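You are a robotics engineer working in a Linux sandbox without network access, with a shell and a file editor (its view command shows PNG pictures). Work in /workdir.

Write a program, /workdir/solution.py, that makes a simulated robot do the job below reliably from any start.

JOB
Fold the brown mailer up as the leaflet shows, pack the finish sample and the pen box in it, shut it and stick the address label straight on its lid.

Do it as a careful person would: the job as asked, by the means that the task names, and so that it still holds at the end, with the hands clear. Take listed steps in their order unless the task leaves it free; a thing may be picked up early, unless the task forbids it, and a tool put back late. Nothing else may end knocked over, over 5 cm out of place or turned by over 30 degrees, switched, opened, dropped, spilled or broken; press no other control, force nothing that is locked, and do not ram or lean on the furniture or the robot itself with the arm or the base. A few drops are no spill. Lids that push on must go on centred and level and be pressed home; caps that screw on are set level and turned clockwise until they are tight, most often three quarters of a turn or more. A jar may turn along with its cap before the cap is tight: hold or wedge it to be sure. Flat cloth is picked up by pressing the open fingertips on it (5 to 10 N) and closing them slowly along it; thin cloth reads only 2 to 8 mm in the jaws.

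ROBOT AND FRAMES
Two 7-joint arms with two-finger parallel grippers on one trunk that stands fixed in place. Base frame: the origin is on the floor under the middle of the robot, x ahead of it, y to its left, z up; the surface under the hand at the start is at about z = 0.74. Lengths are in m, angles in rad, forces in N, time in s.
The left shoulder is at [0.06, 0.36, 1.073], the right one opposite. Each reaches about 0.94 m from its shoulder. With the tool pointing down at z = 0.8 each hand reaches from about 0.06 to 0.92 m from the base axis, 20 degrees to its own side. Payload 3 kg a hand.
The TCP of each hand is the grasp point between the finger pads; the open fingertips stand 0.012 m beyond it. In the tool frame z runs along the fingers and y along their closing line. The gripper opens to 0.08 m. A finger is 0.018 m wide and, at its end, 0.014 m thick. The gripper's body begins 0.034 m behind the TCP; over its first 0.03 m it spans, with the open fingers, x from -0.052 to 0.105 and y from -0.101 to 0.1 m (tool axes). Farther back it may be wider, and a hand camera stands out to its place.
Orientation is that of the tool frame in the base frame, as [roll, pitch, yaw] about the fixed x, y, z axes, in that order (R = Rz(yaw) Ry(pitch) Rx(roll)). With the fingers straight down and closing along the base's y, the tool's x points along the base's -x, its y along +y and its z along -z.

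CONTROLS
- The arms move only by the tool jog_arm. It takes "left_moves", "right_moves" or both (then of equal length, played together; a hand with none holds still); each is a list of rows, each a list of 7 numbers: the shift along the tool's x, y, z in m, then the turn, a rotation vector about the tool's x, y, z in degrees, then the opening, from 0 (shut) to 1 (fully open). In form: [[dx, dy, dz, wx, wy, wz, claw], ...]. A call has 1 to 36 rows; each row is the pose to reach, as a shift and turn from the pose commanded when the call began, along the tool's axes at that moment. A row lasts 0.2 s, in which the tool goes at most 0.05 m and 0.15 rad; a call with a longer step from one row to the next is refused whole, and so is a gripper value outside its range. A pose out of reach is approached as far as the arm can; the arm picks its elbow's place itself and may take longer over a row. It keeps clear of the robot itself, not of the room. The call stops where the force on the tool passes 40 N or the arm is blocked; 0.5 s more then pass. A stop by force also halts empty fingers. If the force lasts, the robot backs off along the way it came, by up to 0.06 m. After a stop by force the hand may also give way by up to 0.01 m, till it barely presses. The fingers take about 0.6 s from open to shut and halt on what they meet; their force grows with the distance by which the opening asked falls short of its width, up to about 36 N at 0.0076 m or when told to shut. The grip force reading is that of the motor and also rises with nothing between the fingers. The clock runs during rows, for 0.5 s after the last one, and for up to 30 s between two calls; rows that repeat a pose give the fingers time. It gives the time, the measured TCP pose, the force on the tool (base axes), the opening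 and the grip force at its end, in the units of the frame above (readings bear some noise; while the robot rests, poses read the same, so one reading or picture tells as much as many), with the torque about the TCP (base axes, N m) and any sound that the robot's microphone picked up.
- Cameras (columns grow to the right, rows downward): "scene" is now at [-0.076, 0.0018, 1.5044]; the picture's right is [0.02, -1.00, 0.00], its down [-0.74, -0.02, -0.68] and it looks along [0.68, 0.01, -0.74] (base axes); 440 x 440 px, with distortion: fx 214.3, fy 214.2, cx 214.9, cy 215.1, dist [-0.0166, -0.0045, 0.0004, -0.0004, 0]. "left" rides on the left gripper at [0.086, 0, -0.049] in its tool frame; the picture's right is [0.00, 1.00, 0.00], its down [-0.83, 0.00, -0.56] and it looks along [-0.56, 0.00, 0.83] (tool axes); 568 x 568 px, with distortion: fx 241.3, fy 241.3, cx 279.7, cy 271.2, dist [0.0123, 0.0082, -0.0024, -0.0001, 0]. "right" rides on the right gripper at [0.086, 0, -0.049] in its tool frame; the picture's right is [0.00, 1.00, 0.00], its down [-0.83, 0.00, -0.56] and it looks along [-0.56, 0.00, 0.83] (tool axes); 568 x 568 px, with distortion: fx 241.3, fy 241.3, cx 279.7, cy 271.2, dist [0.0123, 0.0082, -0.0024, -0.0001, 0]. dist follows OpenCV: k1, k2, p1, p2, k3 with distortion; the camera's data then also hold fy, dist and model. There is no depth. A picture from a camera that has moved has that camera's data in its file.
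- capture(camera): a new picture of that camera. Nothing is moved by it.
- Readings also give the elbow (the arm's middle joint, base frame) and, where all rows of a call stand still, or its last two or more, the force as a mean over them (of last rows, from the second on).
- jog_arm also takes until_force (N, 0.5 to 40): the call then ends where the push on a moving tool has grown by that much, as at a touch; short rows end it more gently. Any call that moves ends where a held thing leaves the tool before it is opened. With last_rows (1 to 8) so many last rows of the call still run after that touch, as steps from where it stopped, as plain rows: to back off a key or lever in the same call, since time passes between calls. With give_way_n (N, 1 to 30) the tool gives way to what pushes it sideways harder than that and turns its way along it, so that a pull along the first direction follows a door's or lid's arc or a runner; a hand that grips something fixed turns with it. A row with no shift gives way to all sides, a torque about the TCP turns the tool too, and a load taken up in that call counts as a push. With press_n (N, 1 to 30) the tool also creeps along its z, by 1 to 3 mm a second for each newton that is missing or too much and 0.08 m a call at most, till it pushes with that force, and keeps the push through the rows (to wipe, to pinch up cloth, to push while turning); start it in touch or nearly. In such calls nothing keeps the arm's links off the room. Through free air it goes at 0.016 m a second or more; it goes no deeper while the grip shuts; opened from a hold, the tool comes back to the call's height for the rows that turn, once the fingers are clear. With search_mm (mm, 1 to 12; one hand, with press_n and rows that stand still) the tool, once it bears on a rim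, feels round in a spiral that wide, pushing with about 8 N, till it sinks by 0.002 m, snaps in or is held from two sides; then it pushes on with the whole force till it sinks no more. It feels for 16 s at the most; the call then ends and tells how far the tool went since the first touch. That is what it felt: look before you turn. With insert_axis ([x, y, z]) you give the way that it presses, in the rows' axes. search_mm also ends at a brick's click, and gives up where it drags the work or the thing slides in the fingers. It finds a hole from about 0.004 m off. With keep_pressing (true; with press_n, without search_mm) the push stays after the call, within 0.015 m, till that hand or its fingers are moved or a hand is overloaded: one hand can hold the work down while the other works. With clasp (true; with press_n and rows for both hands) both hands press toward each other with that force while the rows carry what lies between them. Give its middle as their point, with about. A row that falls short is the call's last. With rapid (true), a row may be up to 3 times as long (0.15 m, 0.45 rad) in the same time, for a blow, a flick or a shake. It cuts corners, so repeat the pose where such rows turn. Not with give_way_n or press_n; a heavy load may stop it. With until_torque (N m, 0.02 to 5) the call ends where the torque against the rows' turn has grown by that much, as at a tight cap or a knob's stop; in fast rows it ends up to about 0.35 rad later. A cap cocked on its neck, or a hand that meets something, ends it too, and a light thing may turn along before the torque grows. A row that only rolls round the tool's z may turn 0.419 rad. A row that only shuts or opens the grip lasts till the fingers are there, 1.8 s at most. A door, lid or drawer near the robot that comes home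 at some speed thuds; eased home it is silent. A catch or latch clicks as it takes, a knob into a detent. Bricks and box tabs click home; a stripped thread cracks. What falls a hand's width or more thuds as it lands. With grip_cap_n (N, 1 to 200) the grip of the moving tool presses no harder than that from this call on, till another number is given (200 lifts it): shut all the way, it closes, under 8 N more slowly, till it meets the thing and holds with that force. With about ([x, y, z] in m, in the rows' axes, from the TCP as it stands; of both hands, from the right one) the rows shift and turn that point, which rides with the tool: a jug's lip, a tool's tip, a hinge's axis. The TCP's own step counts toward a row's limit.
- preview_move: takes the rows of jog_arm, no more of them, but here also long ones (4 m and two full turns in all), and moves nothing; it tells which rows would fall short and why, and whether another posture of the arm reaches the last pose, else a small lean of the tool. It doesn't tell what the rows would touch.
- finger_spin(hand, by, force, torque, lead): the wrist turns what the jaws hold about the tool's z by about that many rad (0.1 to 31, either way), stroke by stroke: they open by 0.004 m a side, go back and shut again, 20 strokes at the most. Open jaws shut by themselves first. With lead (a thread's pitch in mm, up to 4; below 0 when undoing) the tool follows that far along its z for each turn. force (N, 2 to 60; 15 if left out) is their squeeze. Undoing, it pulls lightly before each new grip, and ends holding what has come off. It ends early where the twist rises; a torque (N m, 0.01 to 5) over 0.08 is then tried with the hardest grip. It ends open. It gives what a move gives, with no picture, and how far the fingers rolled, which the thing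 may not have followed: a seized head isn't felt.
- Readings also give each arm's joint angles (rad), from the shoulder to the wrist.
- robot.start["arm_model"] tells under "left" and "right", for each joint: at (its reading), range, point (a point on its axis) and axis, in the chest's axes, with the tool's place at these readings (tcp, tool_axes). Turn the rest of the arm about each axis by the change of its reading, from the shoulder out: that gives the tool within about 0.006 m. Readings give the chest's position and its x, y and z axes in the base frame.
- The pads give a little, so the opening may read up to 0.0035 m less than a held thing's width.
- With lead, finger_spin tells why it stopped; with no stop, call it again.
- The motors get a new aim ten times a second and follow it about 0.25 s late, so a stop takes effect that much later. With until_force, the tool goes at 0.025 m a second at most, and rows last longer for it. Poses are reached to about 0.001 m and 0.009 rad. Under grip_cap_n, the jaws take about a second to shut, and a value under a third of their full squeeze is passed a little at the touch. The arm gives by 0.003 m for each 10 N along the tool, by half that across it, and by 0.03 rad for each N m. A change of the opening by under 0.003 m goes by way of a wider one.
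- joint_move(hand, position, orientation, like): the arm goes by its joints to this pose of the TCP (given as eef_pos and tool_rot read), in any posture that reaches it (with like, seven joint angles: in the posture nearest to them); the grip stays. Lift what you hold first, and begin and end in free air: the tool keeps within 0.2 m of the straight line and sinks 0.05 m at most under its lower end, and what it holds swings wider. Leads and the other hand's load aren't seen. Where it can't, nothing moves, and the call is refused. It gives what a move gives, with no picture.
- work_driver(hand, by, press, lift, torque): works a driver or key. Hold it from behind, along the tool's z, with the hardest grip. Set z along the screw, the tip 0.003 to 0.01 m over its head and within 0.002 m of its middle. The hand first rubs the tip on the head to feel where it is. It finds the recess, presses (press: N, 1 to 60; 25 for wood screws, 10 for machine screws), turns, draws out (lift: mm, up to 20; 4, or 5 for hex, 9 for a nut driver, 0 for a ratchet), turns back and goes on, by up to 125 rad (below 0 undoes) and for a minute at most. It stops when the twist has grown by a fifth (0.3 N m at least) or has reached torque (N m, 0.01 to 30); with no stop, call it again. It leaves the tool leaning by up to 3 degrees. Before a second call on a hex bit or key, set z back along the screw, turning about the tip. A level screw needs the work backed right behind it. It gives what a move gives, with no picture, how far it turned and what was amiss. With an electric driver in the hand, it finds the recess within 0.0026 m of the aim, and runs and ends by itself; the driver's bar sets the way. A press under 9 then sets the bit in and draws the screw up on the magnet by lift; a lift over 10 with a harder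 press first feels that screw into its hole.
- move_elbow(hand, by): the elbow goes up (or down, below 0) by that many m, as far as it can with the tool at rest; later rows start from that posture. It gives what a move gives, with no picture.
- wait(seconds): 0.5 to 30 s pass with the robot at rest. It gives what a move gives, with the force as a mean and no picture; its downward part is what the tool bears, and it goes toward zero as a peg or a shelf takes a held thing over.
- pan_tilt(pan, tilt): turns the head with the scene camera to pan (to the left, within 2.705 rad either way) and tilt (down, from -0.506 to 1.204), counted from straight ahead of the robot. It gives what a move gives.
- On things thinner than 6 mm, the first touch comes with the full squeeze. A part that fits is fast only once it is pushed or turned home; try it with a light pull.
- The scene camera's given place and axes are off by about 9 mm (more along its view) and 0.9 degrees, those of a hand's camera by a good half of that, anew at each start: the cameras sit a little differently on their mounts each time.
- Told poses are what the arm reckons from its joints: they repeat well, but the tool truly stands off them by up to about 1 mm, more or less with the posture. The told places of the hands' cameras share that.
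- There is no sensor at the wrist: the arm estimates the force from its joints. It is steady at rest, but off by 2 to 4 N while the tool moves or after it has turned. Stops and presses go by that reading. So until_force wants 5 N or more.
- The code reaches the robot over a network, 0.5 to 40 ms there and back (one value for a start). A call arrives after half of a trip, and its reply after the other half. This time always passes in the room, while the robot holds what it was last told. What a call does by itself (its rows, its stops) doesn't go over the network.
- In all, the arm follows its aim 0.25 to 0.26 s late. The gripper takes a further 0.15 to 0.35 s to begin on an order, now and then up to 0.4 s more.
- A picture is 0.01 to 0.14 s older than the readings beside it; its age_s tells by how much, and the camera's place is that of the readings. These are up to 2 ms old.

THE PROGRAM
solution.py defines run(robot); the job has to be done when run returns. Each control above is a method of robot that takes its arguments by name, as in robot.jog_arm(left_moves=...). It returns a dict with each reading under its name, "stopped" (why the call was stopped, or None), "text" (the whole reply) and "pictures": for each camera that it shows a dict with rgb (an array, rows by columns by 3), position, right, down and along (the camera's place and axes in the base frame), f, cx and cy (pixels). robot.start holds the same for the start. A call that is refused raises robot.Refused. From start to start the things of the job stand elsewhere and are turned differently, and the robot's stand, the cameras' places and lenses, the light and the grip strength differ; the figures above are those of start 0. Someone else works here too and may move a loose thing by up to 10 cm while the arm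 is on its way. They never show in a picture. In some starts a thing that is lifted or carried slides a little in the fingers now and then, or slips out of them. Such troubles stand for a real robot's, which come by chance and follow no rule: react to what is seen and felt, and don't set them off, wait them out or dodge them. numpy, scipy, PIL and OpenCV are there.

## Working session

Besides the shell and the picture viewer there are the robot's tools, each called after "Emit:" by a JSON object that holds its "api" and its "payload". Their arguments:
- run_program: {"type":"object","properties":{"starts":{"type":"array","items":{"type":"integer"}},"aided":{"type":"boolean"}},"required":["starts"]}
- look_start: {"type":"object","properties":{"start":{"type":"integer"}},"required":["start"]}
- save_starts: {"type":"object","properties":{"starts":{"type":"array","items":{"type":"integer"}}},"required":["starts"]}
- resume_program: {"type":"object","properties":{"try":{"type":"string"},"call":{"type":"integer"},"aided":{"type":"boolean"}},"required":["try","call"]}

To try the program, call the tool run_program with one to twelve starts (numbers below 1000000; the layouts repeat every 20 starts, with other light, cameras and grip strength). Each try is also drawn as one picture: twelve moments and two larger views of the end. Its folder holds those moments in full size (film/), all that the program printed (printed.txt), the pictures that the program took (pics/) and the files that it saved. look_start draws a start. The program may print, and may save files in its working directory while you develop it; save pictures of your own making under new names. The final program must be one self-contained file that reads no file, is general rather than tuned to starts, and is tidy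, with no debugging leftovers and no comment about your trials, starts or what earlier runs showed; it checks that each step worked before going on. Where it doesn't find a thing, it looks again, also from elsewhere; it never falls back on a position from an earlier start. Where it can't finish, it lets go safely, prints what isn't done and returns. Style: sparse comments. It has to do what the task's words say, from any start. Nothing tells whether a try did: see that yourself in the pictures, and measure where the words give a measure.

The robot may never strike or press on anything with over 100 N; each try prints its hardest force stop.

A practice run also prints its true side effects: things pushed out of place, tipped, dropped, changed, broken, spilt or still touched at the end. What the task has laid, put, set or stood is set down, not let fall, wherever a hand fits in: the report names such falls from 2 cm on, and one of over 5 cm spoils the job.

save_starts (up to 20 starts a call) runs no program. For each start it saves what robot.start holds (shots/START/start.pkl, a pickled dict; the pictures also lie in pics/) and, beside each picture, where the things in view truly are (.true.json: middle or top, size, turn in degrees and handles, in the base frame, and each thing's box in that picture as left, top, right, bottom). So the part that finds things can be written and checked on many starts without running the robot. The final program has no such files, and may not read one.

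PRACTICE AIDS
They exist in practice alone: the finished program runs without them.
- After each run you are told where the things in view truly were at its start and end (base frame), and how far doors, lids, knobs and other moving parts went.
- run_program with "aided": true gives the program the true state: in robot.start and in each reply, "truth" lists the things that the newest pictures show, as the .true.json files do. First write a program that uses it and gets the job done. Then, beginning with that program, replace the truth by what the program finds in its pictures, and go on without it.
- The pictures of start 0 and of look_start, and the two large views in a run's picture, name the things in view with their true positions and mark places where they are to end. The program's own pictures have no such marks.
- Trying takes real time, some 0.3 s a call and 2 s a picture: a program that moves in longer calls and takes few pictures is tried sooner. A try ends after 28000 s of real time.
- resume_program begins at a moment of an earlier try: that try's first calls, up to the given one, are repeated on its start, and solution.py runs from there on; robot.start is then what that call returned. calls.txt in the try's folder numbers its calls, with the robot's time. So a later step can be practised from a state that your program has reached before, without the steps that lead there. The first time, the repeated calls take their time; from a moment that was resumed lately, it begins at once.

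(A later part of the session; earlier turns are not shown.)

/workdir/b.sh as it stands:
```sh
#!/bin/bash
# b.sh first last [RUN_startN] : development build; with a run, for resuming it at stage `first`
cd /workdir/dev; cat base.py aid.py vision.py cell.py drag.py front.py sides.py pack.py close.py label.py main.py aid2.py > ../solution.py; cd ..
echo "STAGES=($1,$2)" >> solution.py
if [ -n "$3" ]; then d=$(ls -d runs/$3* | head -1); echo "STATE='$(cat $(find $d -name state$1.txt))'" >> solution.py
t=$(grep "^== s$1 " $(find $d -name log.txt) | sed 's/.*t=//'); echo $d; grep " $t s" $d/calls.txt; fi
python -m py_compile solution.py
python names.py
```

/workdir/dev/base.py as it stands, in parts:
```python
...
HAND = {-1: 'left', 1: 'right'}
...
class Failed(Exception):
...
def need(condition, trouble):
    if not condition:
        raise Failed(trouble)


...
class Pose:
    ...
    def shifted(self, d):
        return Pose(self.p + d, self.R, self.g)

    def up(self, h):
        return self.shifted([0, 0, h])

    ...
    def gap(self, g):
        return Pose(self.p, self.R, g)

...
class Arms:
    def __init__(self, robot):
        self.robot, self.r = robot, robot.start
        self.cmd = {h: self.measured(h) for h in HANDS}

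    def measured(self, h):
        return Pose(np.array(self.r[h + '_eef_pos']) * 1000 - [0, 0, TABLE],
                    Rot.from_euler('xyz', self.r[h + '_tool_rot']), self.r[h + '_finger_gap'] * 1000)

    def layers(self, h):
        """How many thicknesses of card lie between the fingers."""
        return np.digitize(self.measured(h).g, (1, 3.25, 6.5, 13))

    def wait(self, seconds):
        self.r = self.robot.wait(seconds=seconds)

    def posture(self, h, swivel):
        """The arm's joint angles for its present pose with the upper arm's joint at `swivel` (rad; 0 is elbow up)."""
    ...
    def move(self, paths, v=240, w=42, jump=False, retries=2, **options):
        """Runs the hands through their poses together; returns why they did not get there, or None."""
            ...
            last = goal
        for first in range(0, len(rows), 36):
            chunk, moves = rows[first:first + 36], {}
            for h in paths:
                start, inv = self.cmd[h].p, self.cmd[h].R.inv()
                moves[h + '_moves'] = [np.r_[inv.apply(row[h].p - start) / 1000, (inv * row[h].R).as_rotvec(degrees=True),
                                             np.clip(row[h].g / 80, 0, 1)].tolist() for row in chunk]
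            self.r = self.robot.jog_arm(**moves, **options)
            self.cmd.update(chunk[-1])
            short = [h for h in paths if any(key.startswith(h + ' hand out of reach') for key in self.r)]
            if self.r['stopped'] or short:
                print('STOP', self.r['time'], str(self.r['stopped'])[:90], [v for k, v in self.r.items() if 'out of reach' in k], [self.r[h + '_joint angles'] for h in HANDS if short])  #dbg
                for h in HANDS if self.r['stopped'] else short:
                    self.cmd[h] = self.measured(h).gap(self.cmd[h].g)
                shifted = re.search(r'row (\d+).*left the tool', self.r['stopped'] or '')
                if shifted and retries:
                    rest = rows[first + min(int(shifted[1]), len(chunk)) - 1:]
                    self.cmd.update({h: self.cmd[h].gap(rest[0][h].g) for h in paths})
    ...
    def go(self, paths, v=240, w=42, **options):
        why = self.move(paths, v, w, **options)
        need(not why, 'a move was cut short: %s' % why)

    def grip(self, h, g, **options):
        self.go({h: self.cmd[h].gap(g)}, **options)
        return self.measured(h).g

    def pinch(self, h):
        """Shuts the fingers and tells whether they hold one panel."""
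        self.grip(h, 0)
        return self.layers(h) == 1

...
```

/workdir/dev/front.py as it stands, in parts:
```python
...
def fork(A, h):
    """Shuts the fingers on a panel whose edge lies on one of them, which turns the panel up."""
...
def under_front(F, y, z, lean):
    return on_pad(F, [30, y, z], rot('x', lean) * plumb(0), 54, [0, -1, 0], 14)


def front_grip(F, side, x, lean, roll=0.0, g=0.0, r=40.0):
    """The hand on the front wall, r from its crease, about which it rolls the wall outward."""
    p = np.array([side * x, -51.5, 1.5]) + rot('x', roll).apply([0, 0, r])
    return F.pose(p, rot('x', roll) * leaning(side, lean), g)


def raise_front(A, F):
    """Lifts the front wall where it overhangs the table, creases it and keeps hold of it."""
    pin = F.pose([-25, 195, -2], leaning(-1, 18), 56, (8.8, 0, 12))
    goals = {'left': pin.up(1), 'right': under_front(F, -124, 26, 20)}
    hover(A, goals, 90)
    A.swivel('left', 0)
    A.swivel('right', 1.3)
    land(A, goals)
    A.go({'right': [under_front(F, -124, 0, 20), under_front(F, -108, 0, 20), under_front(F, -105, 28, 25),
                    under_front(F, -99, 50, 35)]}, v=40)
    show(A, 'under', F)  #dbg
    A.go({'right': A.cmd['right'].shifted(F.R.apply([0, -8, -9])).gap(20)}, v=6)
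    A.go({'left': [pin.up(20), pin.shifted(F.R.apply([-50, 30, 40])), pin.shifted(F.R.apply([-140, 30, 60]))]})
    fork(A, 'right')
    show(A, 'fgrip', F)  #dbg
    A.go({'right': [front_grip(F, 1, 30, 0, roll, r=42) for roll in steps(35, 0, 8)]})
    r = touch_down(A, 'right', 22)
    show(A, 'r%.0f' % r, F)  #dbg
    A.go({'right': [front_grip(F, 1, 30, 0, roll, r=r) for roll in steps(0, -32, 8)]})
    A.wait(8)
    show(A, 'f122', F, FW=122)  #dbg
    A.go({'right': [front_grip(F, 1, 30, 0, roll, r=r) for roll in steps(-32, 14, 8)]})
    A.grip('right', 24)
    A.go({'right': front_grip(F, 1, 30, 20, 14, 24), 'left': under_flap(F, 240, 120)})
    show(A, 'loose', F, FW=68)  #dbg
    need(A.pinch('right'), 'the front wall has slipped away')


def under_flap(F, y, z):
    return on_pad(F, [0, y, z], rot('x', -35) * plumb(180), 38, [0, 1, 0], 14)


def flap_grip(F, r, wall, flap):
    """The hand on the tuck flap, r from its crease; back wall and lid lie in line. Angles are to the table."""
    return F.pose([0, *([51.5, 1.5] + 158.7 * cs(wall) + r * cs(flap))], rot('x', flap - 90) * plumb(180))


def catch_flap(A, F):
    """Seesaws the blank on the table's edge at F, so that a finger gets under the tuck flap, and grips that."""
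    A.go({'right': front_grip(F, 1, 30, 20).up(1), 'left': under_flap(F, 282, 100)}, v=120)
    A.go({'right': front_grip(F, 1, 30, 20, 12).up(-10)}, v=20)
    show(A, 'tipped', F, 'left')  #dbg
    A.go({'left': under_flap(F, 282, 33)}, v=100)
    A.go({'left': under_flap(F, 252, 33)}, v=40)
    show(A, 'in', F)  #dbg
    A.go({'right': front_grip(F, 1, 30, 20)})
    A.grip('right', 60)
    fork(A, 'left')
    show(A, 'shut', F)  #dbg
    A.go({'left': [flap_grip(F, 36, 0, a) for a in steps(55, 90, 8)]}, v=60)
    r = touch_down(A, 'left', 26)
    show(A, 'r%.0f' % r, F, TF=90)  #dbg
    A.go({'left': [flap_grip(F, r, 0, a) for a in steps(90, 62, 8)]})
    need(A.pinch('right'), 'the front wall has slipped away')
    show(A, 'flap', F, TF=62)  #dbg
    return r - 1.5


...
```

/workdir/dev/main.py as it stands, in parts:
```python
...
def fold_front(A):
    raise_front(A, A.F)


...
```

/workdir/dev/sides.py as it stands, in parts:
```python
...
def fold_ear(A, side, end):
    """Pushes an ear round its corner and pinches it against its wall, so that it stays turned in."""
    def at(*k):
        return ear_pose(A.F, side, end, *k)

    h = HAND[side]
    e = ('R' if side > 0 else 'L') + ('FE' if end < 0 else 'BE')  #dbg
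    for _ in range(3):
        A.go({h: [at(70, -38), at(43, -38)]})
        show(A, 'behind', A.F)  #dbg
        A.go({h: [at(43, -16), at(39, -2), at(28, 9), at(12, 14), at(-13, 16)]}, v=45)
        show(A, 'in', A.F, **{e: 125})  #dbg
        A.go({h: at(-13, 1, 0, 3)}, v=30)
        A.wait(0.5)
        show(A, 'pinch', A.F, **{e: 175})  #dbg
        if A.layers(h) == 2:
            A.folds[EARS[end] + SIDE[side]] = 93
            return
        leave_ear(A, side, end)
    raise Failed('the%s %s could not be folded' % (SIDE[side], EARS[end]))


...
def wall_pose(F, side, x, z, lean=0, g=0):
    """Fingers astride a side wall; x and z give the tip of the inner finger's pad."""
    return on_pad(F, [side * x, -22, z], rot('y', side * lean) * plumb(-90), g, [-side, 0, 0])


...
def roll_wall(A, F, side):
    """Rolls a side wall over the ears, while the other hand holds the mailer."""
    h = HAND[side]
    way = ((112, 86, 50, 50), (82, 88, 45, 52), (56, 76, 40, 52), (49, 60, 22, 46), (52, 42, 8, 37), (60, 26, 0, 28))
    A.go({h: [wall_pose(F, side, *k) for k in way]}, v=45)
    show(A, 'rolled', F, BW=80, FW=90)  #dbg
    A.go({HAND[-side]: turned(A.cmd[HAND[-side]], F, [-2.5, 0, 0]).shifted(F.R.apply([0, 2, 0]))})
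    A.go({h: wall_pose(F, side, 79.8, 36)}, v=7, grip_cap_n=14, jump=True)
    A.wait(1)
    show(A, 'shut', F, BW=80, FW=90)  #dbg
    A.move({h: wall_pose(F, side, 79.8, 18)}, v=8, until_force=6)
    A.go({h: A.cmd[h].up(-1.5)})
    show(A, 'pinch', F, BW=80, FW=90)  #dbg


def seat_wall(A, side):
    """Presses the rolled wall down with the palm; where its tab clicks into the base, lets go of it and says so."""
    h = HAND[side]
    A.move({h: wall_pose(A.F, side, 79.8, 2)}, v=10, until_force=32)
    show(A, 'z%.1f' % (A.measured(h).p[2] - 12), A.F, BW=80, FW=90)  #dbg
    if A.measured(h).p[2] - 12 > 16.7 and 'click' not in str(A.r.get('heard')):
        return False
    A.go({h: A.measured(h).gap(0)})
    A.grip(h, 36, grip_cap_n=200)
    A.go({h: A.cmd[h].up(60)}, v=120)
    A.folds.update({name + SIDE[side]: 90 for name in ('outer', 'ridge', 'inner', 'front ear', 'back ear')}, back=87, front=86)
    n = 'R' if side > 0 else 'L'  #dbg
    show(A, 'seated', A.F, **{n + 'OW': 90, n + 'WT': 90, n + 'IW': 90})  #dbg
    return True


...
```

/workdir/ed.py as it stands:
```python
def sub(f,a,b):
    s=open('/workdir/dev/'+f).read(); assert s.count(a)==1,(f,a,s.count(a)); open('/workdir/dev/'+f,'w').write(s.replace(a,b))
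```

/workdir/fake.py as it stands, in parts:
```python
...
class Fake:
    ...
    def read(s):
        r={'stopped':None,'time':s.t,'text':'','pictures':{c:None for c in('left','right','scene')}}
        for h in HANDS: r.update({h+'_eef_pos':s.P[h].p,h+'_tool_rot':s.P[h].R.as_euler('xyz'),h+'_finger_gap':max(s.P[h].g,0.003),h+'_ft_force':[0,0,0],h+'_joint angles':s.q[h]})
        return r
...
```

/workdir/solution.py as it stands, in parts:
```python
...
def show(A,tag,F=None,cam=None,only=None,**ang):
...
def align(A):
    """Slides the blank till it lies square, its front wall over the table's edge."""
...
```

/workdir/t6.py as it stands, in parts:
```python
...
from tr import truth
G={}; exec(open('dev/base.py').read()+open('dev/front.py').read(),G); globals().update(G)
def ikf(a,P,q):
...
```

```bash
cd /workdir; cp -r dev old/dev_079; ./lg 079_start14 2 | tail -12; ./lg 079_start21 7 9
```

```text
== s2 [0.3,0.4,-0.4,2.2,0.3,0.6,1.2] [0.2,0.0,-0.0,2.5,-0.0,0.6,1.6] t=54.8
loc#10 t=60 0.99 d(0.2 0.1 0.1) err(0.3 -0.9 -0.1)
dragged 220 t=69 M(5 20 1) 7/0  l(4 -3 13|0.0)e(1 0 4/0) r(3 5 11|0.0)e(0 2 5/0)
loc#11 t=72 0.95 d(5.5 18.5 6.7) err(0.3 -1.7 0.7)
dragged 288 t=79 M(0 4 2) 1/0  l(1 -4 14|0.0)e(1 -1 4/0) r(5 7 13|0.0)e(1 4 5/1)
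loc#12 t=82 0.96 d(0.6 2.4 0.8) err(0.5 -0.8 -0.2)
== s3 [0.5,-0.1,-0.1,2.8,0.2,0.7,0.5] [0.5,0.1,0.2,2.5,0.3,0.7,0.7] t=81.6
under t=96 M(0 6 23) 0/15 BW=6 FW=2 L=8 l(1 5 3|56.2)e(0 1 4/0) r(-2 -6 2|54.2)
FAILED the right hand has no grip on the card
== s7 [0.0,0.4,-0.1,2.5,1.4,1.0,0.2] [0.9,0.5,-0.1,2.2,1.8,0.4,-2.4] t=235.7
carried t=237 M(0 -1 2) 0/0  l(7 -5 5|72.0) r(2 -2 3|2.9)
loc#15 t=237 0.99 d(-0.4 -0.5 -0.3) err(-0.4 0.5 -0.3)
beside t=241 M(0 0 2) 0/0 BW=78 l(3 -2 3|78.1) r(0 -2 2|2.9)
under t=244 M(-5 -3 25) 0/16 FW=72 ROW=2 l(3 -2 3|78.1) r(0 -1 1|2.9)
down t=245 M(0 1 2) 0/0 FW=87 LIW=6 LOW=35 LWT=6 l(4 -3 3|78.1) r(0 0 2|2.9)
up t=247 M(0 0 2) 0/0 LOW=89 L=6 l(3 -3 4|78.1) r(1 0 2|2.9)
over t=249 M(1 0 2) 0/0 BW=77 LBE=97 LIW=56 LOW=91 LWT=69 l(4 -2 12|49.7)e(0 0 2/0) r(3 -1 2|2.9)
off t=252 M(0 0 2) 0/0 LIW=25 LOW=46 LWT=33 l(3 -2 3|0.0) r(0 -1 2|2.9)
loc#16 t=252 0.80 d(0.0 0.8 0.4) err(-0.4 1.3 0.1)
loc#17 t=252 0.80 d(-0.0 0.0 -0.0) err(-0.4 1.3 0.1)
loc#18 t=252 0.57 d(-0.4 0.3 -0.1) err(-0.7 1.6 0.0)
rolled t=258 M(0 -1 2) -0/0 BW=77 FW=88 LBE=89 LFE=92 LIW=97 LOW=89 LWT=60 l(4 -2 4|27.7) r(-1 0 2|2.9)
shut t=262 M(-3 -1 6) -0/2 BW=77 FW=90 LFE=90 LIW=115 LWT=56 l(6 -1 0|13.7) r(-2 -2 5|2.9)e(-1 0 2/1)
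STOP 264.7 stopped in row 8 (left hand): the force on the tool changed by as much as was asked; the c [] []
pinch t=265 M(0 -1 2) -0/0 BW=78 FW=90 LIW=122 l(0 -2 3|9.0) r(-1 0 2|2.9)
behind t=275 M(0 -1 2) -0/0 LIW=120 LWT=59 l(-1 -2 5|8.6) r(1 2 0|71.6)
in t=278 M(0 -1 2) -0/0 RBE=135 RLW=2 l(-3 -3 4|8.6) r(3 2 0|71.6)
pinch t=280 M(0 -2 3) -1/1 BW=81 RBE=172 l(-3 -3 6|9.0)e(0 0 2/0) r(4 3 1|4.3)
STOP 283.4 stopped in row 12 (left hand): the force on the tool changed by as much as was asked; the  [] []
z16.7 t=283 M(0 -1 2) -1/0 BW=87 FW=84 LIW=101 LWT=79 l(-1 -2 4|9.4) r(2 1 1|4.0)
free t=288 M(0 1 2) -0/0 FW=82 RBE=100 l(0 2 0|9.4) r(1 2 0|72.0)
behind t=289 M(0 0 2) -0/0  l(0 0 0|9.4) r(1 1 1|72.0)e(-2 0 0/1)
in t=292 M(0 0 2) -0/0 RFE=136 l(-1 0 -1|9.4) r(1 1 0|72.0)
pinch t=294 M(0 2 1) 1/0 FW=87 RFE=172 l(0 1 -1|9.4) r(0 0 3|4.0)
STOP 296.3 stopped in row 8 (left hand): the force on the tool changed by as much as was asked; the c [] []
   heard click
z16.8 t=296 M(0 2 2) 1/0 FW=87 BW? l(0 -2 3|9.4) r(0 3 0|4.0) heard: click
seated t=299 M(-2 0 2) 2/0 LIW=99 LOW=90 LWT=80 l(0 -1 2|36.4) r(0 0 0|4.0)
loc#19 t=304 0.97 d(-0.6 0.7 2.2) err(1.0 0.9 0.4) LWT=90/80 LIW=90/99 RFE=93/172
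taken t=308 M(0 0 2) -0/0 FW=87 l(-3 -1 -1|2.9) r(1 4 0|4.0)
free t=312 M(-1 0 2) 1/0 RFE=103 l(-2 1 -1|2.9) r(0 0 -1|72.0)
== s8 [0.5,0.3,-0.0,2.6,1.7,0.5,-2.7] [0.6,0.5,-0.1,2.4,1.8,0.9,0.4] t=311.5
carried t=313 M(-2 0 2) 0/0  l(-2 1 0|2.9) r(0 0 -1|72.0)
loc#20 t=313 0.97 d(-0.7 1.2 0.1) err(1.3 1.2 0.1) LWT=90/80 LIW=90/99 RFE=93/103
beside t=317 M(-1 -1 2) -0/0 LLW=0 l(-2 1 -2|2.9) r(0 -2 0|78.1)
under t=320 M(5 -2 33) -0/8 FW=82 l(-3 0 -2|2.9) r(2 0 1|78.1)
down t=321 M(0 0 2) -0/0 FW=87 RIW=5 ROW=34 RWT=6 l(-3 2 0|2.9) r(2 1 -2|78.1)
up t=323 M(-1 -1 2) -0/0  ROW? l(-3 2 0|2.9) r(3 0 0|78.1)
over t=325 M(-1 -1 1) -0/0 RFE=101 RIW=33 ROW=91 RWT=89 BW? l(-4 0 -1|2.9) r(1 0 8|49.7)
off t=328 M(-1 -1 2) -0/0 RFE=94 RIW=13 ROW=46 RWT=46 l(-2 2 -2|2.9) r(0 -1 1|0.0)
loc#21 t=328 0.86 d(0.5 0.7 -0.2) err(1.9 1.8 -0.1) LWT=90/80 LIW=90/99 RWT=34/46 RIW=24/13
loc#22 t=328 0.87 d(-0.1 -0.0 0.0) err(1.7 1.8 -0.1) LWT=90/80 LIW=90/99 RWT=34/46 RIW=24/13
loc#23 t=328 0.55 d(-0.3 0.0 -0.1) err(1.6 1.9 -0.2) LWT=90/80 LIW=90/99
rolled t=333 M(-1 -2 2) 0/0 FW=88 RBE=90 RFE=90 RIW=57 ROW=89 RWT=98 BW? l(-1 1 -2|2.9) r(-1 1 3|28.4)
shut t=338 M(2 -2 5) 0/2 FW=90 RIW=95 RWT=76 BW? l(2 1 1|2.9) r(-4 2 -1|14.4)
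STOP 340.1 stopped in row 7 (right hand): the force on the tool changed by as much as was asked; the  [] []
pinch t=341 M(0 -2 1) 0/0 FW=90 RIW=104 RWT=70 BW? l(-2 2 -1|2.9) r(-2 -2 1|11.9)
STOP 344.1 stopped in row 13 (right hand): the force on the tool changed by as much as was asked; the [] []
   heard click
z15.5 t=344 M(0 -2 2) 0/0 FW=90 RIW=90 RWT=91 BW? l(-5 1 -1|2.9) r(4 1 6|9.4) heard: click
seated t=348 M(0 -2 2) 0/0 RIW=89 ROW=90 RWT=90 l(-4 1 -1|2.9) r(1 1 -1|36.4)
== s9 [0.4,0.3,-0.1,2.6,1.5,0.6,-2.6] [1.4,0.5,-0.6,2.2,0.5,0.6,0.4] t=347.7
carried t=351 M(0 -2 2) 0/0  l(-4 1 0|2.9) r(0 1 1|0.0)
loc#24 t=355 1.00 d(-0.6 0.1 -1.0) err(0.3 1.1 0.0) LWT=90/80 LIW=90/99
```

View /workdir/runs/079_start21/film.png

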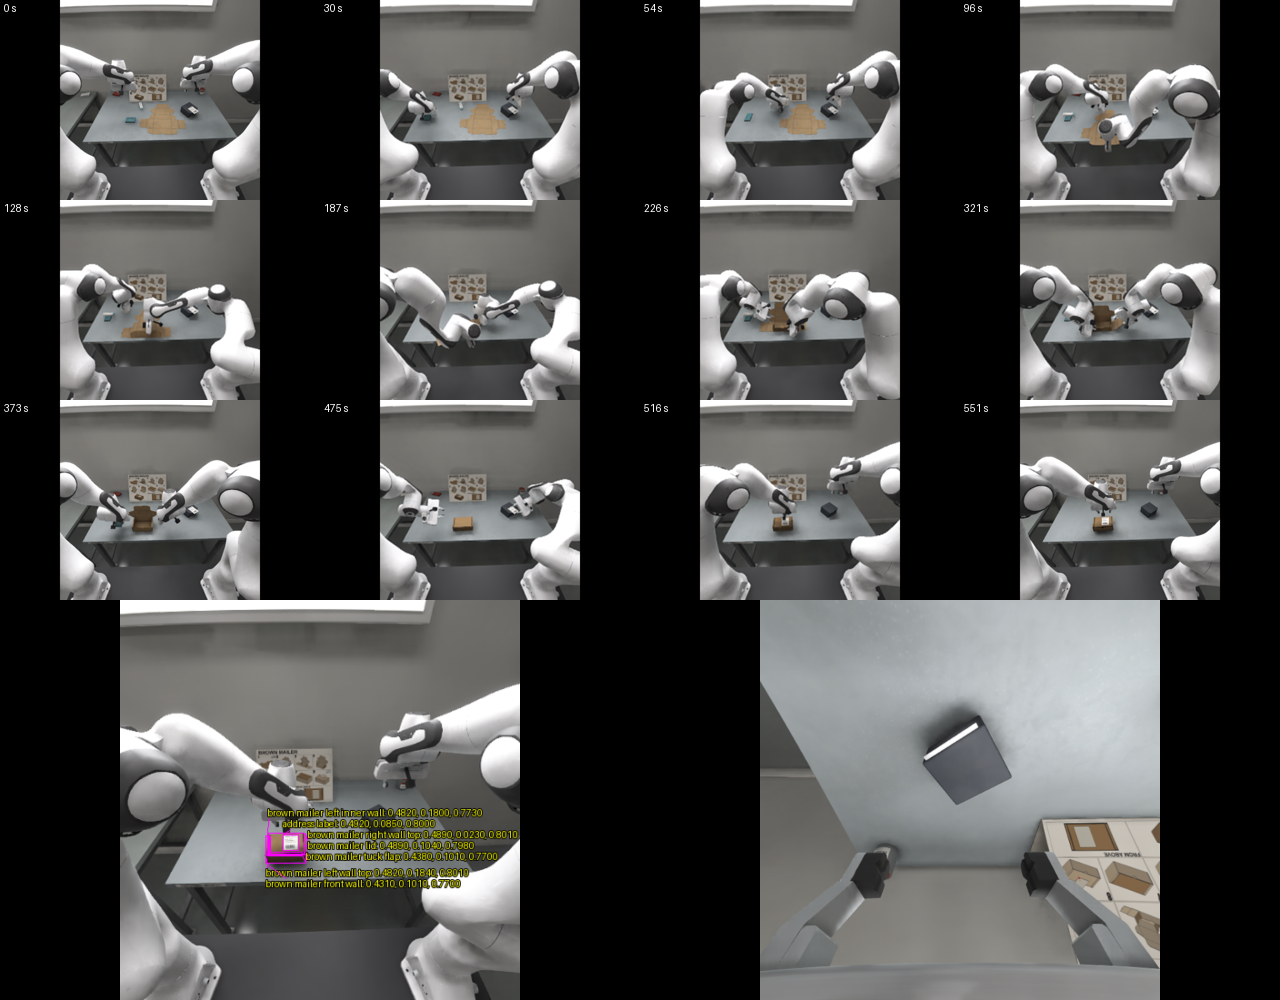

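```bash
cd /workdir && grep -E -A2 "(FW|BW)=1[3-5][0-9]|\[1[3-5][0-9]" runs/05[3-9]*/printed.txt runs/06[01]*/printed.txt | sed 's/runs.//; s/_start[0-9]*.printed.txt//' | cut -c1-130 | tail -42
```

```text
053:132 t=68 M(0 0 2) -0/0  [132.0] l(-1 -1 13|55.8) r(0 -2 4|36.0)
053:136 t=69 M(0 0 1) -0/0  [134.9] l(-2 -1 13|55.8) r(1 -3 4|36.0)
053:139 t=70 M(0 0 1) -0/0 LFE=-2 RFE=-2 [137.1] l(-1 -1 12|55.8) r(1 -3 6|36.0)
053:held 1 t=71 M(0 0 1) -0/0 LFE=-4 RFE=-4 [137.8] l(-1 -1 12|55.8) r(1 -3 5|36.0)
053-free t=73 M(0 0 2) -0/0 LFE=-1 RFE=-1 [76.1] l(0 -1 12|55.8) r(1 1 1|35.6)
053-4s t=78 M(0 0 2) -0/0  [76.0] l(-1 -2 12|55.8) r(1 1 1|35.6)
053:held 10 t=90 M(0 0 1) -0/0 LFE=-4 RFE=-4 [137.7] l(-1 -1 12|55.8) r(1 -2 4|36.0)
053-free t=92 M(0 0 2) -0/0 LFE=-1 RFE=-1 [81.8] l(-1 0 11|55.8) r(0 0 1|35.6)
053-4s t=97 M(0 0 2) -0/0  [81.8] l(-1 0 12|55.8) r(0 0 1|35.6)
053:held 30 t=130 M(0 0 1) -0/0 LFE=-5 RFE=-5 [138.1] l(-1 1 11|55.8) r(0 -4 4|36.0)
053-free t=132 M(0 0 2) -0/0 LFE=-1 RFE=-1 [82.2] l(-1 1 11|55.8) r(0 1 0|35.6)
053-4s t=136 M(0 0 2) -0/0  [82.2] l(-1 1 12|55.8) r(0 1 1|35.6)
053:held 30 t=169 M(0 0 1) -0/0 LFE=-4 RFE=-4 [138.1] l(0 1 12|55.8) r(0 -4 4|36.0)
053-free t=171 M(0 0 2) -0/0 LFE=-1 RFE=-1 [82.2] l(0 1 12|55.8) r(0 2 2|35.6)
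053-4s t=175 M(0 0 2) -0/0  [82.2] l(0 2 11|55.8) r(0 2 2|35.6)
--
056:b153 t=131 M(7 -2 4) 1/2 BW=138 LOW=2 L=13 RBE=-2 TF=-25 l(4 3 4|3.3) r(-1 -3 18|57.8)
056-b84 t=139 M(8 -1 4) 1/0 BW=81 L=2 ROW=-3 TF=2 l(-1 -2 1|3.0) r(-1 -4 17|57.8)
056-bfree t=142 M(7 0 2) 1/0 BW=79 RIW=0 ROW=-1 RWT=0 l(-1 -1 -1|50.5) r(-2 -1 16|57.8)
```

```bash
cd /workdir && ./lg 079_start28 7 7 | grep -A22 ^rolled | grep -v STOP | cut -c1-120; ./lg 079_start21 10 | grep -v STOP | cut -c1-135
```

```text
rolled t=258 M(-1 0 2) -0/0 BW=77 FW=88 LFE=92 LIW=92 LOW=89 LWT=64 l(5 -2 0|28.1) r(-2 -1 1|2.9)
shut t=262 M(-3 0 6) -0/3 BW=78 FW=90 LBE=90 LFE=90 LIW=115 LWT=58 ROW=3 l(3 -2 -6|12.5) r(1 -1 4|2.9)e(0 0 2/1)
pinch t=265 M(0 0 2) -0/0 BW=78 FW=90 LIW=121 ROW=1 l(1 1 2|9.1) r(1 0 0|2.9)
behind t=275 M(0 0 2) -0/0  l(2 1 1|8.9) r(-2 -2 1|72.2)
in t=278 M(0 0 2) -0/0 BW=80 LWT=60 RBE=133 RLW=2 l(-1 0 1|8.9) r(0 -1 2|72.5)
pinch t=280 M(0 -1 3) -1/2 LIW=119 RBE=172 l(-1 0 5|9.1) r(-1 0 7|4.8)
   heard click
z16.2 t=283 M(1 -1 2) -1/1 BW=87 FW=84 LIW=94 LWT=86 l(-1 0 0|9.4) r(-2 -3 2|4.3) SINGl[0.6,0.3,-0.1,2.6,0.3,0.1,0.2] he
seated t=286 M(-1 2 2) -2/0 LIW=94 LOW=90 LWT=85 l(0 1 -3|36.2)e(1 -2 0/1) r(-2 -3 2|4.1)
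loc#19 t=291 0.90 d(0.2 1.8 -2.5) err(0.9 -0.3 0.6) RBE=93/172
taken t=295 M(-2 1 2) -1/0 FW=87 l(-5 -2 3|2.9) r(-3 -2 1|4.1)
free t=300 M(-2 1 2) 0/0 RBE=103 l(-4 -1 1|2.9) r(-3 -3 1|72.0)
== s10 [0.2,-0.1,-0.0,2.8,-0.0,0.4,-0.6] [1.2,0.1,-0.6,2.5,0.2,0.5,-0.3] t=355.0
pen 1.07 0.99 top 34 (613 447 90) err 1.1 -0.7 0.1
fin 0.78 0.89 top 17 (592 449 -179) err 0.6 0.4 0.8
pen 1.16 0.99 top 34 (613 448 90) err 1.2 -0.2 0.1
   fin held t=369 -14 0 10 -1 0
   pen held t=369 -35 -2 -6 -91 0
loc#29 t=373 0.99 d(0.3 -0.3 -0.3) err(0.6 0.8 -0.2) LWT=90/80 LIW=90/99
above t=376 M(-1 -1 1) 0/0  l(0 -1 0|53.3) r(2 -1 1|0.0)
   fin at t=380 483 105 11 178 0
   pen at t=380 504 102 28 88 0
packed t=381 M(-1 -1 1) 0/0  l(0 0 0|67.3) r(2 0 1|0.0)
== s11 [0.6,0.2,0.0,2.5,0.0,0.4,0.5] [1.2,0.1,-0.6,2.5,0.2,0.5,-0.3] t=381.1
loc#32 t=383 0.99 d(-0.3 0.1 0.2) err(0.4 0.9 0.0) LWT=90/80 LIW=90/99
wings t=394 M(0 -3 2) -0/0 L=3 RLW=0 l(-3 2 -1|2.5) r(1 -1 0|2.5)
spun t=398 M(0 -3 2) -0/0 LLW=100 TF=-3 l(0 -1 1|2.5) r(3 1 3|2.5)
back t=401 M(0 -3 2) -0/0 LLW=41 l(-3 2 -1|2.5) r(4 0 2|2.5)
spun t=406 M(0 -3 2) -0/0 RLW=100 l(-3 1 0|2.5) r(4 0 1|2.5)
back t=409 M(0 -3 2) -0/0 RLW=40 l(-6 -1 -1|2.5) r(4 0 2|2.5)
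creased t=412 M(0 -3 1) -0/0 LLW=41 RLW=40 l(-1 0 -1|29.5) r(0 0 0|30.6)
== s12 [0.3,-0.0,-0.1,2.6,0.3,0.4,-1.0] [0.8,0.1,-0.2,2.4,0.2,0.4,-0.4] t=411.6
loc#33 t=412 0.99 d(-0.7 -2.1 -0.8) err(-0.4 0.8 -0.7) TF=5/-3 LWT=90/80 LIW=90/99
beside t=418 M(0 -1 1) 1/0  l(5 -4 3|55.4) r(1 0 -2|56.5)
   fin at t=420 478 106 12 178 0
   pen at t=420 500 103 29 87 0
square t=420 M(0 -4 2) -0/0 LLW=101 L=5 RLW=102 l(1 -4 2|55.4) r(4 1 -1|56.5)
   fin at t=421 485 105 12 178 0
   pen at t=421 506 102 29 86 0
in t=421 M(0 3 2) 1/0 LLW=126 RLW=126 l(1 -3 5|55.4) r(4 1 2|56.5)
near t=422 M(-1 2 2) -0/0 LLW=129 RLW=130 l(3 -5 4|26.3) r(3 1 -1|25.9)
   fin at t=424 481 107 11 177 0
   pen at t=424 501 104 28 85 0
pinch t=425 M(-1 -1 2) -0/0 LLW=172 RLW=172 l(4 -4 4|4.3) r(3 1 2|4.3)
   fin at t=427 484 104 11 179 0
   pen at t=427 505 102 28 88 0
free t=428 M(3 2 2) 3/0 RLW=95 l(5 -4 6|4.3) r(1 0 0|33.8)
== s13 [0.2,0.4,-0.1,2.3,1.5,1.2,0.4] [0.4,0.4,-0.1,2.3,1.8,1.0,0.5] t=428.3
loc#34 t=428 0.99 d(2.5 3.0 2.8) err(-0.8 0.8 0.1) LWT=90/80 LIW=90/100
   fin at t=430 491 104 13 -177 1
   pen at t=430 512 103 30 91 1
tilted t=430 M(1 6 3) 3/1 BW=91 L=28 l(4 -2 5|4.3) r(3 1 -1|33.8)
f50 t=440 M(0 4 2) 2/0 TF=49 l(3 -7 5|4.0) r(2 3 4|45.7)
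roof t=443 M(0 5 1) 3/0 TF=106 l(4 -6 4|4.0) r(0 1 9|45.0)e(0 1 3/0)
free t=446 M(-1 6 1) 2/0 LLW=103 L=31 TF=104 l(4 -2 4|33.5) r(1 0 6|45.4)e(0 -1 2/0)
== s14 [0.1,0.3,-0.2,2.5,1.6,1.2,-0.2] [0.7,0.5,0.1,1.9,0.1,0.8,-0.8] t=446.0
loc#35 t=446 0.99 d(-1.0 7.1 1.5) err(0.2 0.9 -0.4) LWT=90/80 LIW=90/100
   fin at t=448 494 105 11 -179 0
48 t=448 M(0 3 1) -1/0 L=40 TF=112 l(4 -3 3|33.5) r(2 -1 6|45.4)
   pen at t=450 515 103 28 90 0
36 t=450 M(0 4 1) 0/0 L=51 TF=107 l(4 -3 2|33.5) r(0 -1 5|51.8)
25 t=452 M(0 3 1) -1/0 FW=88 L=62 TF=111 l(4 -3 3|33.5) r(1 1 4|47.9)e(0 0 2/0)
   fin at t=456 491 104 11 -179 0
   pen at t=456 510 103 28 89 0
let t=456 M(1 0 1) -1/0 FW=84 L=64 TF=99 l(5 -4 3|33.5) r(2 -1 4|72.7)
l8 t=456 M(1 -3 1) -1/0 L=78 TF=97 l(4 -3 3|33.5) r(1 1 5|69.8)
home z59.0 t=459 M(1 -3 1) -1/0 L=93 TF=87 l(4 -3 3|33.5) r(1 -5 18|69.1)e(0 1 9/1)
shut t=461 M(1 -3 1) -1/0 L=93 TF=87 BW? l(4 -4 3|33.5) r(1 -1 0|69.5)
== s15 [0.1,0.3,-0.2,2.5,1.6,1.2,-0.2] [0.8,0.4,0.1,2.0,-0.1,0.7,-0.7] t=461.3
add 0.52 0.99 top 75 (599 -364 -58) err 1.5 -0.4 -0.2
open t=475.4 label (-1.1 -1.0 75.0) yaw 0 {'size': [0.06, 0.08, 0.0], 'tilt': 0, 'foot_top_z': [0.815, 0.816]}  l(2 -6 2|33.5)  r(-1 -1
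near t=477.4 label (-1.2 2.6 86.0) yaw 0 {'size': [0.06, 0.08, 0.0], 'tilt': 0, 'foot_top_z': [0.815, 0.837]}  l(1 -5 3|33.5)  r(-3 -0 
shut t=479.9 label (-0.8 7.0 87.0) yaw 0 {'size': [0.06, 0.08, 0.0], 'tilt': 3, 'foot_top_z': [0.815, 0.839]}  l(1 -5 3|33.5)  r(0 -1 -
off t=482.9 label (-0.7 12.9 127.0) yaw 3 {'size': [0.06, 0.08, 0.0], 'tilt': 60, 'foot_top_z': [0.832, 0.902]}  l(2 -4 3|33.5)  r(-3 0
== s16 [0.1,0.1,-0.2,2.6,1.5,1.2,-0.1] [-0.6,0.9,0.3,1.5,0.7,1.8,0.1] t=482.9
loc#38 t=487 0.98 d(1.9 -1.4 -0.1) err(1.1 1.5 0.5) LWT=90/80 LIW=90/100
above t=494.7 label (17.8 19.7 98.0) yaw 4 {'size': [0.06, 0.08, 0.0], 'tilt': 60, 'foot_top_z': [0.803, 0.873]}  l(-2 1 -1|0.0)  r(1 -
laid t=497.2 label (17.6 14.7 83.0) yaw 1 {'size': [0.06, 0.08, 0.0], 'tilt': 31, 'foot_top_z': [0.802, 0.845]}  l(-3 2 -1|0.0)  r(-0 -
held t=501.0 label (18.5 13.7 82.0) yaw -1 {'size': [0.06, 0.08, 0.0], 'tilt': 42, 'foot_top_z': [0.8, 0.844]}  l(-1 -2 4|0.0)  r(-1 0 
opened t=502.3 label (17.4 10.7 81.0) yaw -0 {'size': [0.06, 0.08, 0.0], 'tilt': 36, 'foot_top_z': [0.8, 0.841]}  l(-1 -2 4|0.0)  r(0 1
pull t=504.9 label (18.1 2.7 60.0) yaw -0 {'size': [0.06, 0.08, 0.0], 'tilt': 3, 'foot_top_z': [0.798, 0.802]}  l(-0 -1 4|0.0)  r(-1 1 
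away t=506.0 label (18.1 2.7 60.0) yaw -0 {'size': [0.06, 0.08, 0.0], 'tilt': 3, 'foot_top_z': [0.798, 0.802]}  l(-2 -1 5|0.0)  r(-2 0 
free t=508.2 label (18.1 2.7 60.0) yaw -0 {'size': [0.06, 0.08, 0.0], 'tilt': 3, 'foot_top_z': [0.798, 0.802]}  l(0 -0 -1|0.0)  r(0 -2 
== s17 [0.3,0.2,0.2,2.4,0.7,0.4,-1.6] [-0.4,0.5,0.7,2.5,1.7,1.0,-0.2] t=508.2
dab z62.3 t=519 M(-1 -1 1) -0/0  l(0 -1 2|0.0) r(1 1 -1|79.6)
dab z62.2 t=522 M(-1 -1 1) -0/0  l(-1 2 1|28.1) r(0 1 -1|79.6)
dab z61.5 t=525 M(-1 -1 1) -0/0  l(-2 0 -1|0.0) r(0 2 -1|79.6)
dab z61.5 t=528 M(-1 -1 1) 1/0  l(1 -1 1|28.1) r(1 0 -1|79.6)
dab z60.8 t=532 M(-1 0 1) 1/0 BW=89 l(0 0 -1|0.0) r(0 -1 -3|79.6)
dab z60.7 t=535 M(-1 -1 1) 1/0 TF=85 l(0 1 -1|28.1) r(0 -1 -2|79.6)
dab z60.1 t=539 M(-1 0 1) 1/0  l(0 -1 0|0.0) r(0 0 -2|79.6)
dab z60.1 t=542 M(-1 0 1) 1/0  l(-1 0 0|28.1) r(0 1 -1|79.6)
dab z59.4 t=545 M(0 -1 1) 1/0  l(0 1 1|0.0) r(0 1 -1|79.6)
dab z59.4 t=548 M(0 -1 1) 1/0  l(-1 1 0|28.1) r(-1 0 -2|79.6)
done t=550.7 label (18.2 4.7 60.0) yaw -0 {'size': [0.06, 0.08, 0.0], 'tilt': 3, 'foot_top_z': [0.798, 0.802]}  l(-0 -0 -0|79.9)  r(-0 
== s18 [0.9,0.2,-0.3,2.3,0.1,0.6,0.5] [-0.6,-0.0,0.6,2.2,0.0,1.0,0.0] t=550.7
```

```bash
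cd /workdir && python - <<'E'
from ed import sub
sub('front.py','''    for _ in range(3):
        A.grip(h, 20)
        if A.pinch(h):
            return
    raise Failed('the %s hand has no grip on the card' % h)
''','''    for _ in range(3):
        if A.layers(h) > 1:
            A.grip(h, 20)
            A.grip(h, 0)
    return A.layers(h) == 1
''')
sub('front.py','''def raise_front(A, F):
    """Lifts the front wall where it overhangs the table, creases it and keeps hold of it."""
''','''def catch_front(A, F):
    """Lifts the front wall where it overhangs the table; tells whether the right hand has got hold of it."""
''')
sub('front.py','''    A.go({'left': [pin.up(20), pin.shifted(F.R.apply([-50, 30, 40])), pin.shifted(F.R.apply([-140, 30, 60]))]})
    fork(A, 'right')
    show(A, 'fgrip', F)  #dbg
''','''    A.go({'left': [pin.up(20), pin.shifted(F.R.apply([-50, 30, 40])), pin.shifted(F.R.apply([-140, 30, 60]))],
          'right': A.cmd['right'].gap(0)})
    A.wait(0.5)
    show(A, 'fgrip', F)  #dbg
    if fork(A, 'right'):
        return True
    A.go({'right': [under_front(F, -99, 50, 35), under_front(F, -135, 40, 20)]}, v=40)
    return False


def raise_front(A, F):
    """Creases the front wall and keeps hold of it."""
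''')
s=open('dev/front.py').read(); a=s.index("    A.go({'right': front_grip(F, 1, 30, 20).up(1), 'left': under_flap"); b=s.index("    A.go({'left': [flap_grip(F, 36")
body=s[a:b].replace("    fork(A, 'left')\n    show(A, 'shut', F)  #dbg\n","""    if fork(A, 'left'):
        break
    show(A, 'missed', F)  #dbg
    A.grip('left', 38)
    A.go({'left': under_flap(F, 282, 33)}, v=40)
    need(A.pinch('right'), 'the front wall has slipped away')
""")
s=s[:a]+"    for _ in range(3):\n"+''.join('    '+l+'\n' for l in body.splitlines())+"    need(A.layers('left') == 1, 'the tuck flap could not be gripped')\n    show(A, 'shut', F)  #dbg\n"+s[b:]
open('dev/front.py','w').write(s)
sub('main.py','''    raise_front(A, A.F)
''','''    for _ in range(3):
        if catch_front(A, A.F):
            return raise_front(A, A.F)
        align(A)
    raise Failed('the front wall could not be gripped')
''')
sub('sides.py','v=7, grip_cap_n=14','v=7, grip_cap_n=8')
sub('sides.py','''    A.move({h: wall_pose(A.F, side, 79.8, 2)}, v=10, until_force=32)
''','''    for z in (22, 16, 12, 8, 4):  #dbg
        A.move({h: wall_pose(A.F, side, 79.8, z)}, v=6)  #dbg
        show(A, '%d z%.1f' % (z, A.measured(h).p[2] - 12), A.F, 'right')  #dbg
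    A.wait(4)  #dbg
    show(A, 'held z%.1f' % (A.measured(h).p[2] - 12), A.F, 'right')  #dbg
''')
sub('base.py',"        self.robot, self.r = robot, robot.start\n","        self.robot, self.r, self.clicks = robot, robot.start, 0\n")
sub('base.py',"            self.cmd.update(chunk[-1])\n","            self.clicks += 'click' in str(self.r.get('heard'))\n            self.cmd.update(chunk[-1])\n")
sub('base.py',"        self.r = self.robot.wait(seconds=seconds)\n","        self.r = self.robot.wait(seconds=seconds)\n        self.clicks += 'click' in str(self.r.get('heard'))\n")
sub('sides.py',"if A.measured(h).p[2] - 12 > 16.7 and 'click' not in str(A.r.get('heard')):","if not A.clicks:")
sub('sides.py',"    h = HAND[side]\n    way = (","    h, A.clicks = HAND[side], 0\n    way = (")
E
./b.sh 7 7 079_start21; echo "FINE[:]=['FW','BW','LWT','LIW']" >> solution.py
```

```text
runs/079_start21
137 235.7 s jog_arm
```

```bash
cd /workdir; ls; wc -l dev/*.py; cat b.sh
```

```text
__pycache__
b.sh
dev
ed.py
fake.py
geo.py
go.sh
kin.py
lg
mk.sh
mock.py
mont.py
names.py
off.py
old
pics
runs
shots
solution.py
start0
t1.py
t2.py
t3.py
t4.py
t5.py
t6.py
t7.py
t8.py
t9.py
tr.py
v1.py
v2.py
vis.py
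   65 dev/aid.py
   64 dev/aid2.py
  200 dev/base.py
  177 dev/cell.py
  108 dev/close.py
   55 dev/drag.py
   54 dev/e1.py
   11 dev/e2.py
   20 dev/e3.py
   13 dev/e4.py
   10 dev/e5.py
  183 dev/front.py
   78 dev/label.py
  117 dev/main.py
   97 dev/pack.py
  170 dev/sides.py
   13 dev/tmp.py
  223 dev/vision.py
 1658 total
#!/bin/bash
# b.sh first last [RUN_startN] : development build; with a run, for resuming it at stage `first`
cd /workdir/dev; cat base.py aid.py vision.py cell.py drag.py front.py sides.py pack.py close.py label.py main.py aid2.py > ../solution.py; cd ..
echo "STAGES=($1,$2)" >> solution.py
if [ -n "$3" ]; then d=$(ls -d runs/$3* | head -1); echo "STATE='$(cat $(find $d -name state$1.txt))'" >> solution.py
t=$(grep "^== s$1 " $(find $d -name log.txt) | sed 's/.*t=//'); echo $d; grep " $t s" $d/calls.txt; fi
python -m py_compile solution.py
python names.py
```

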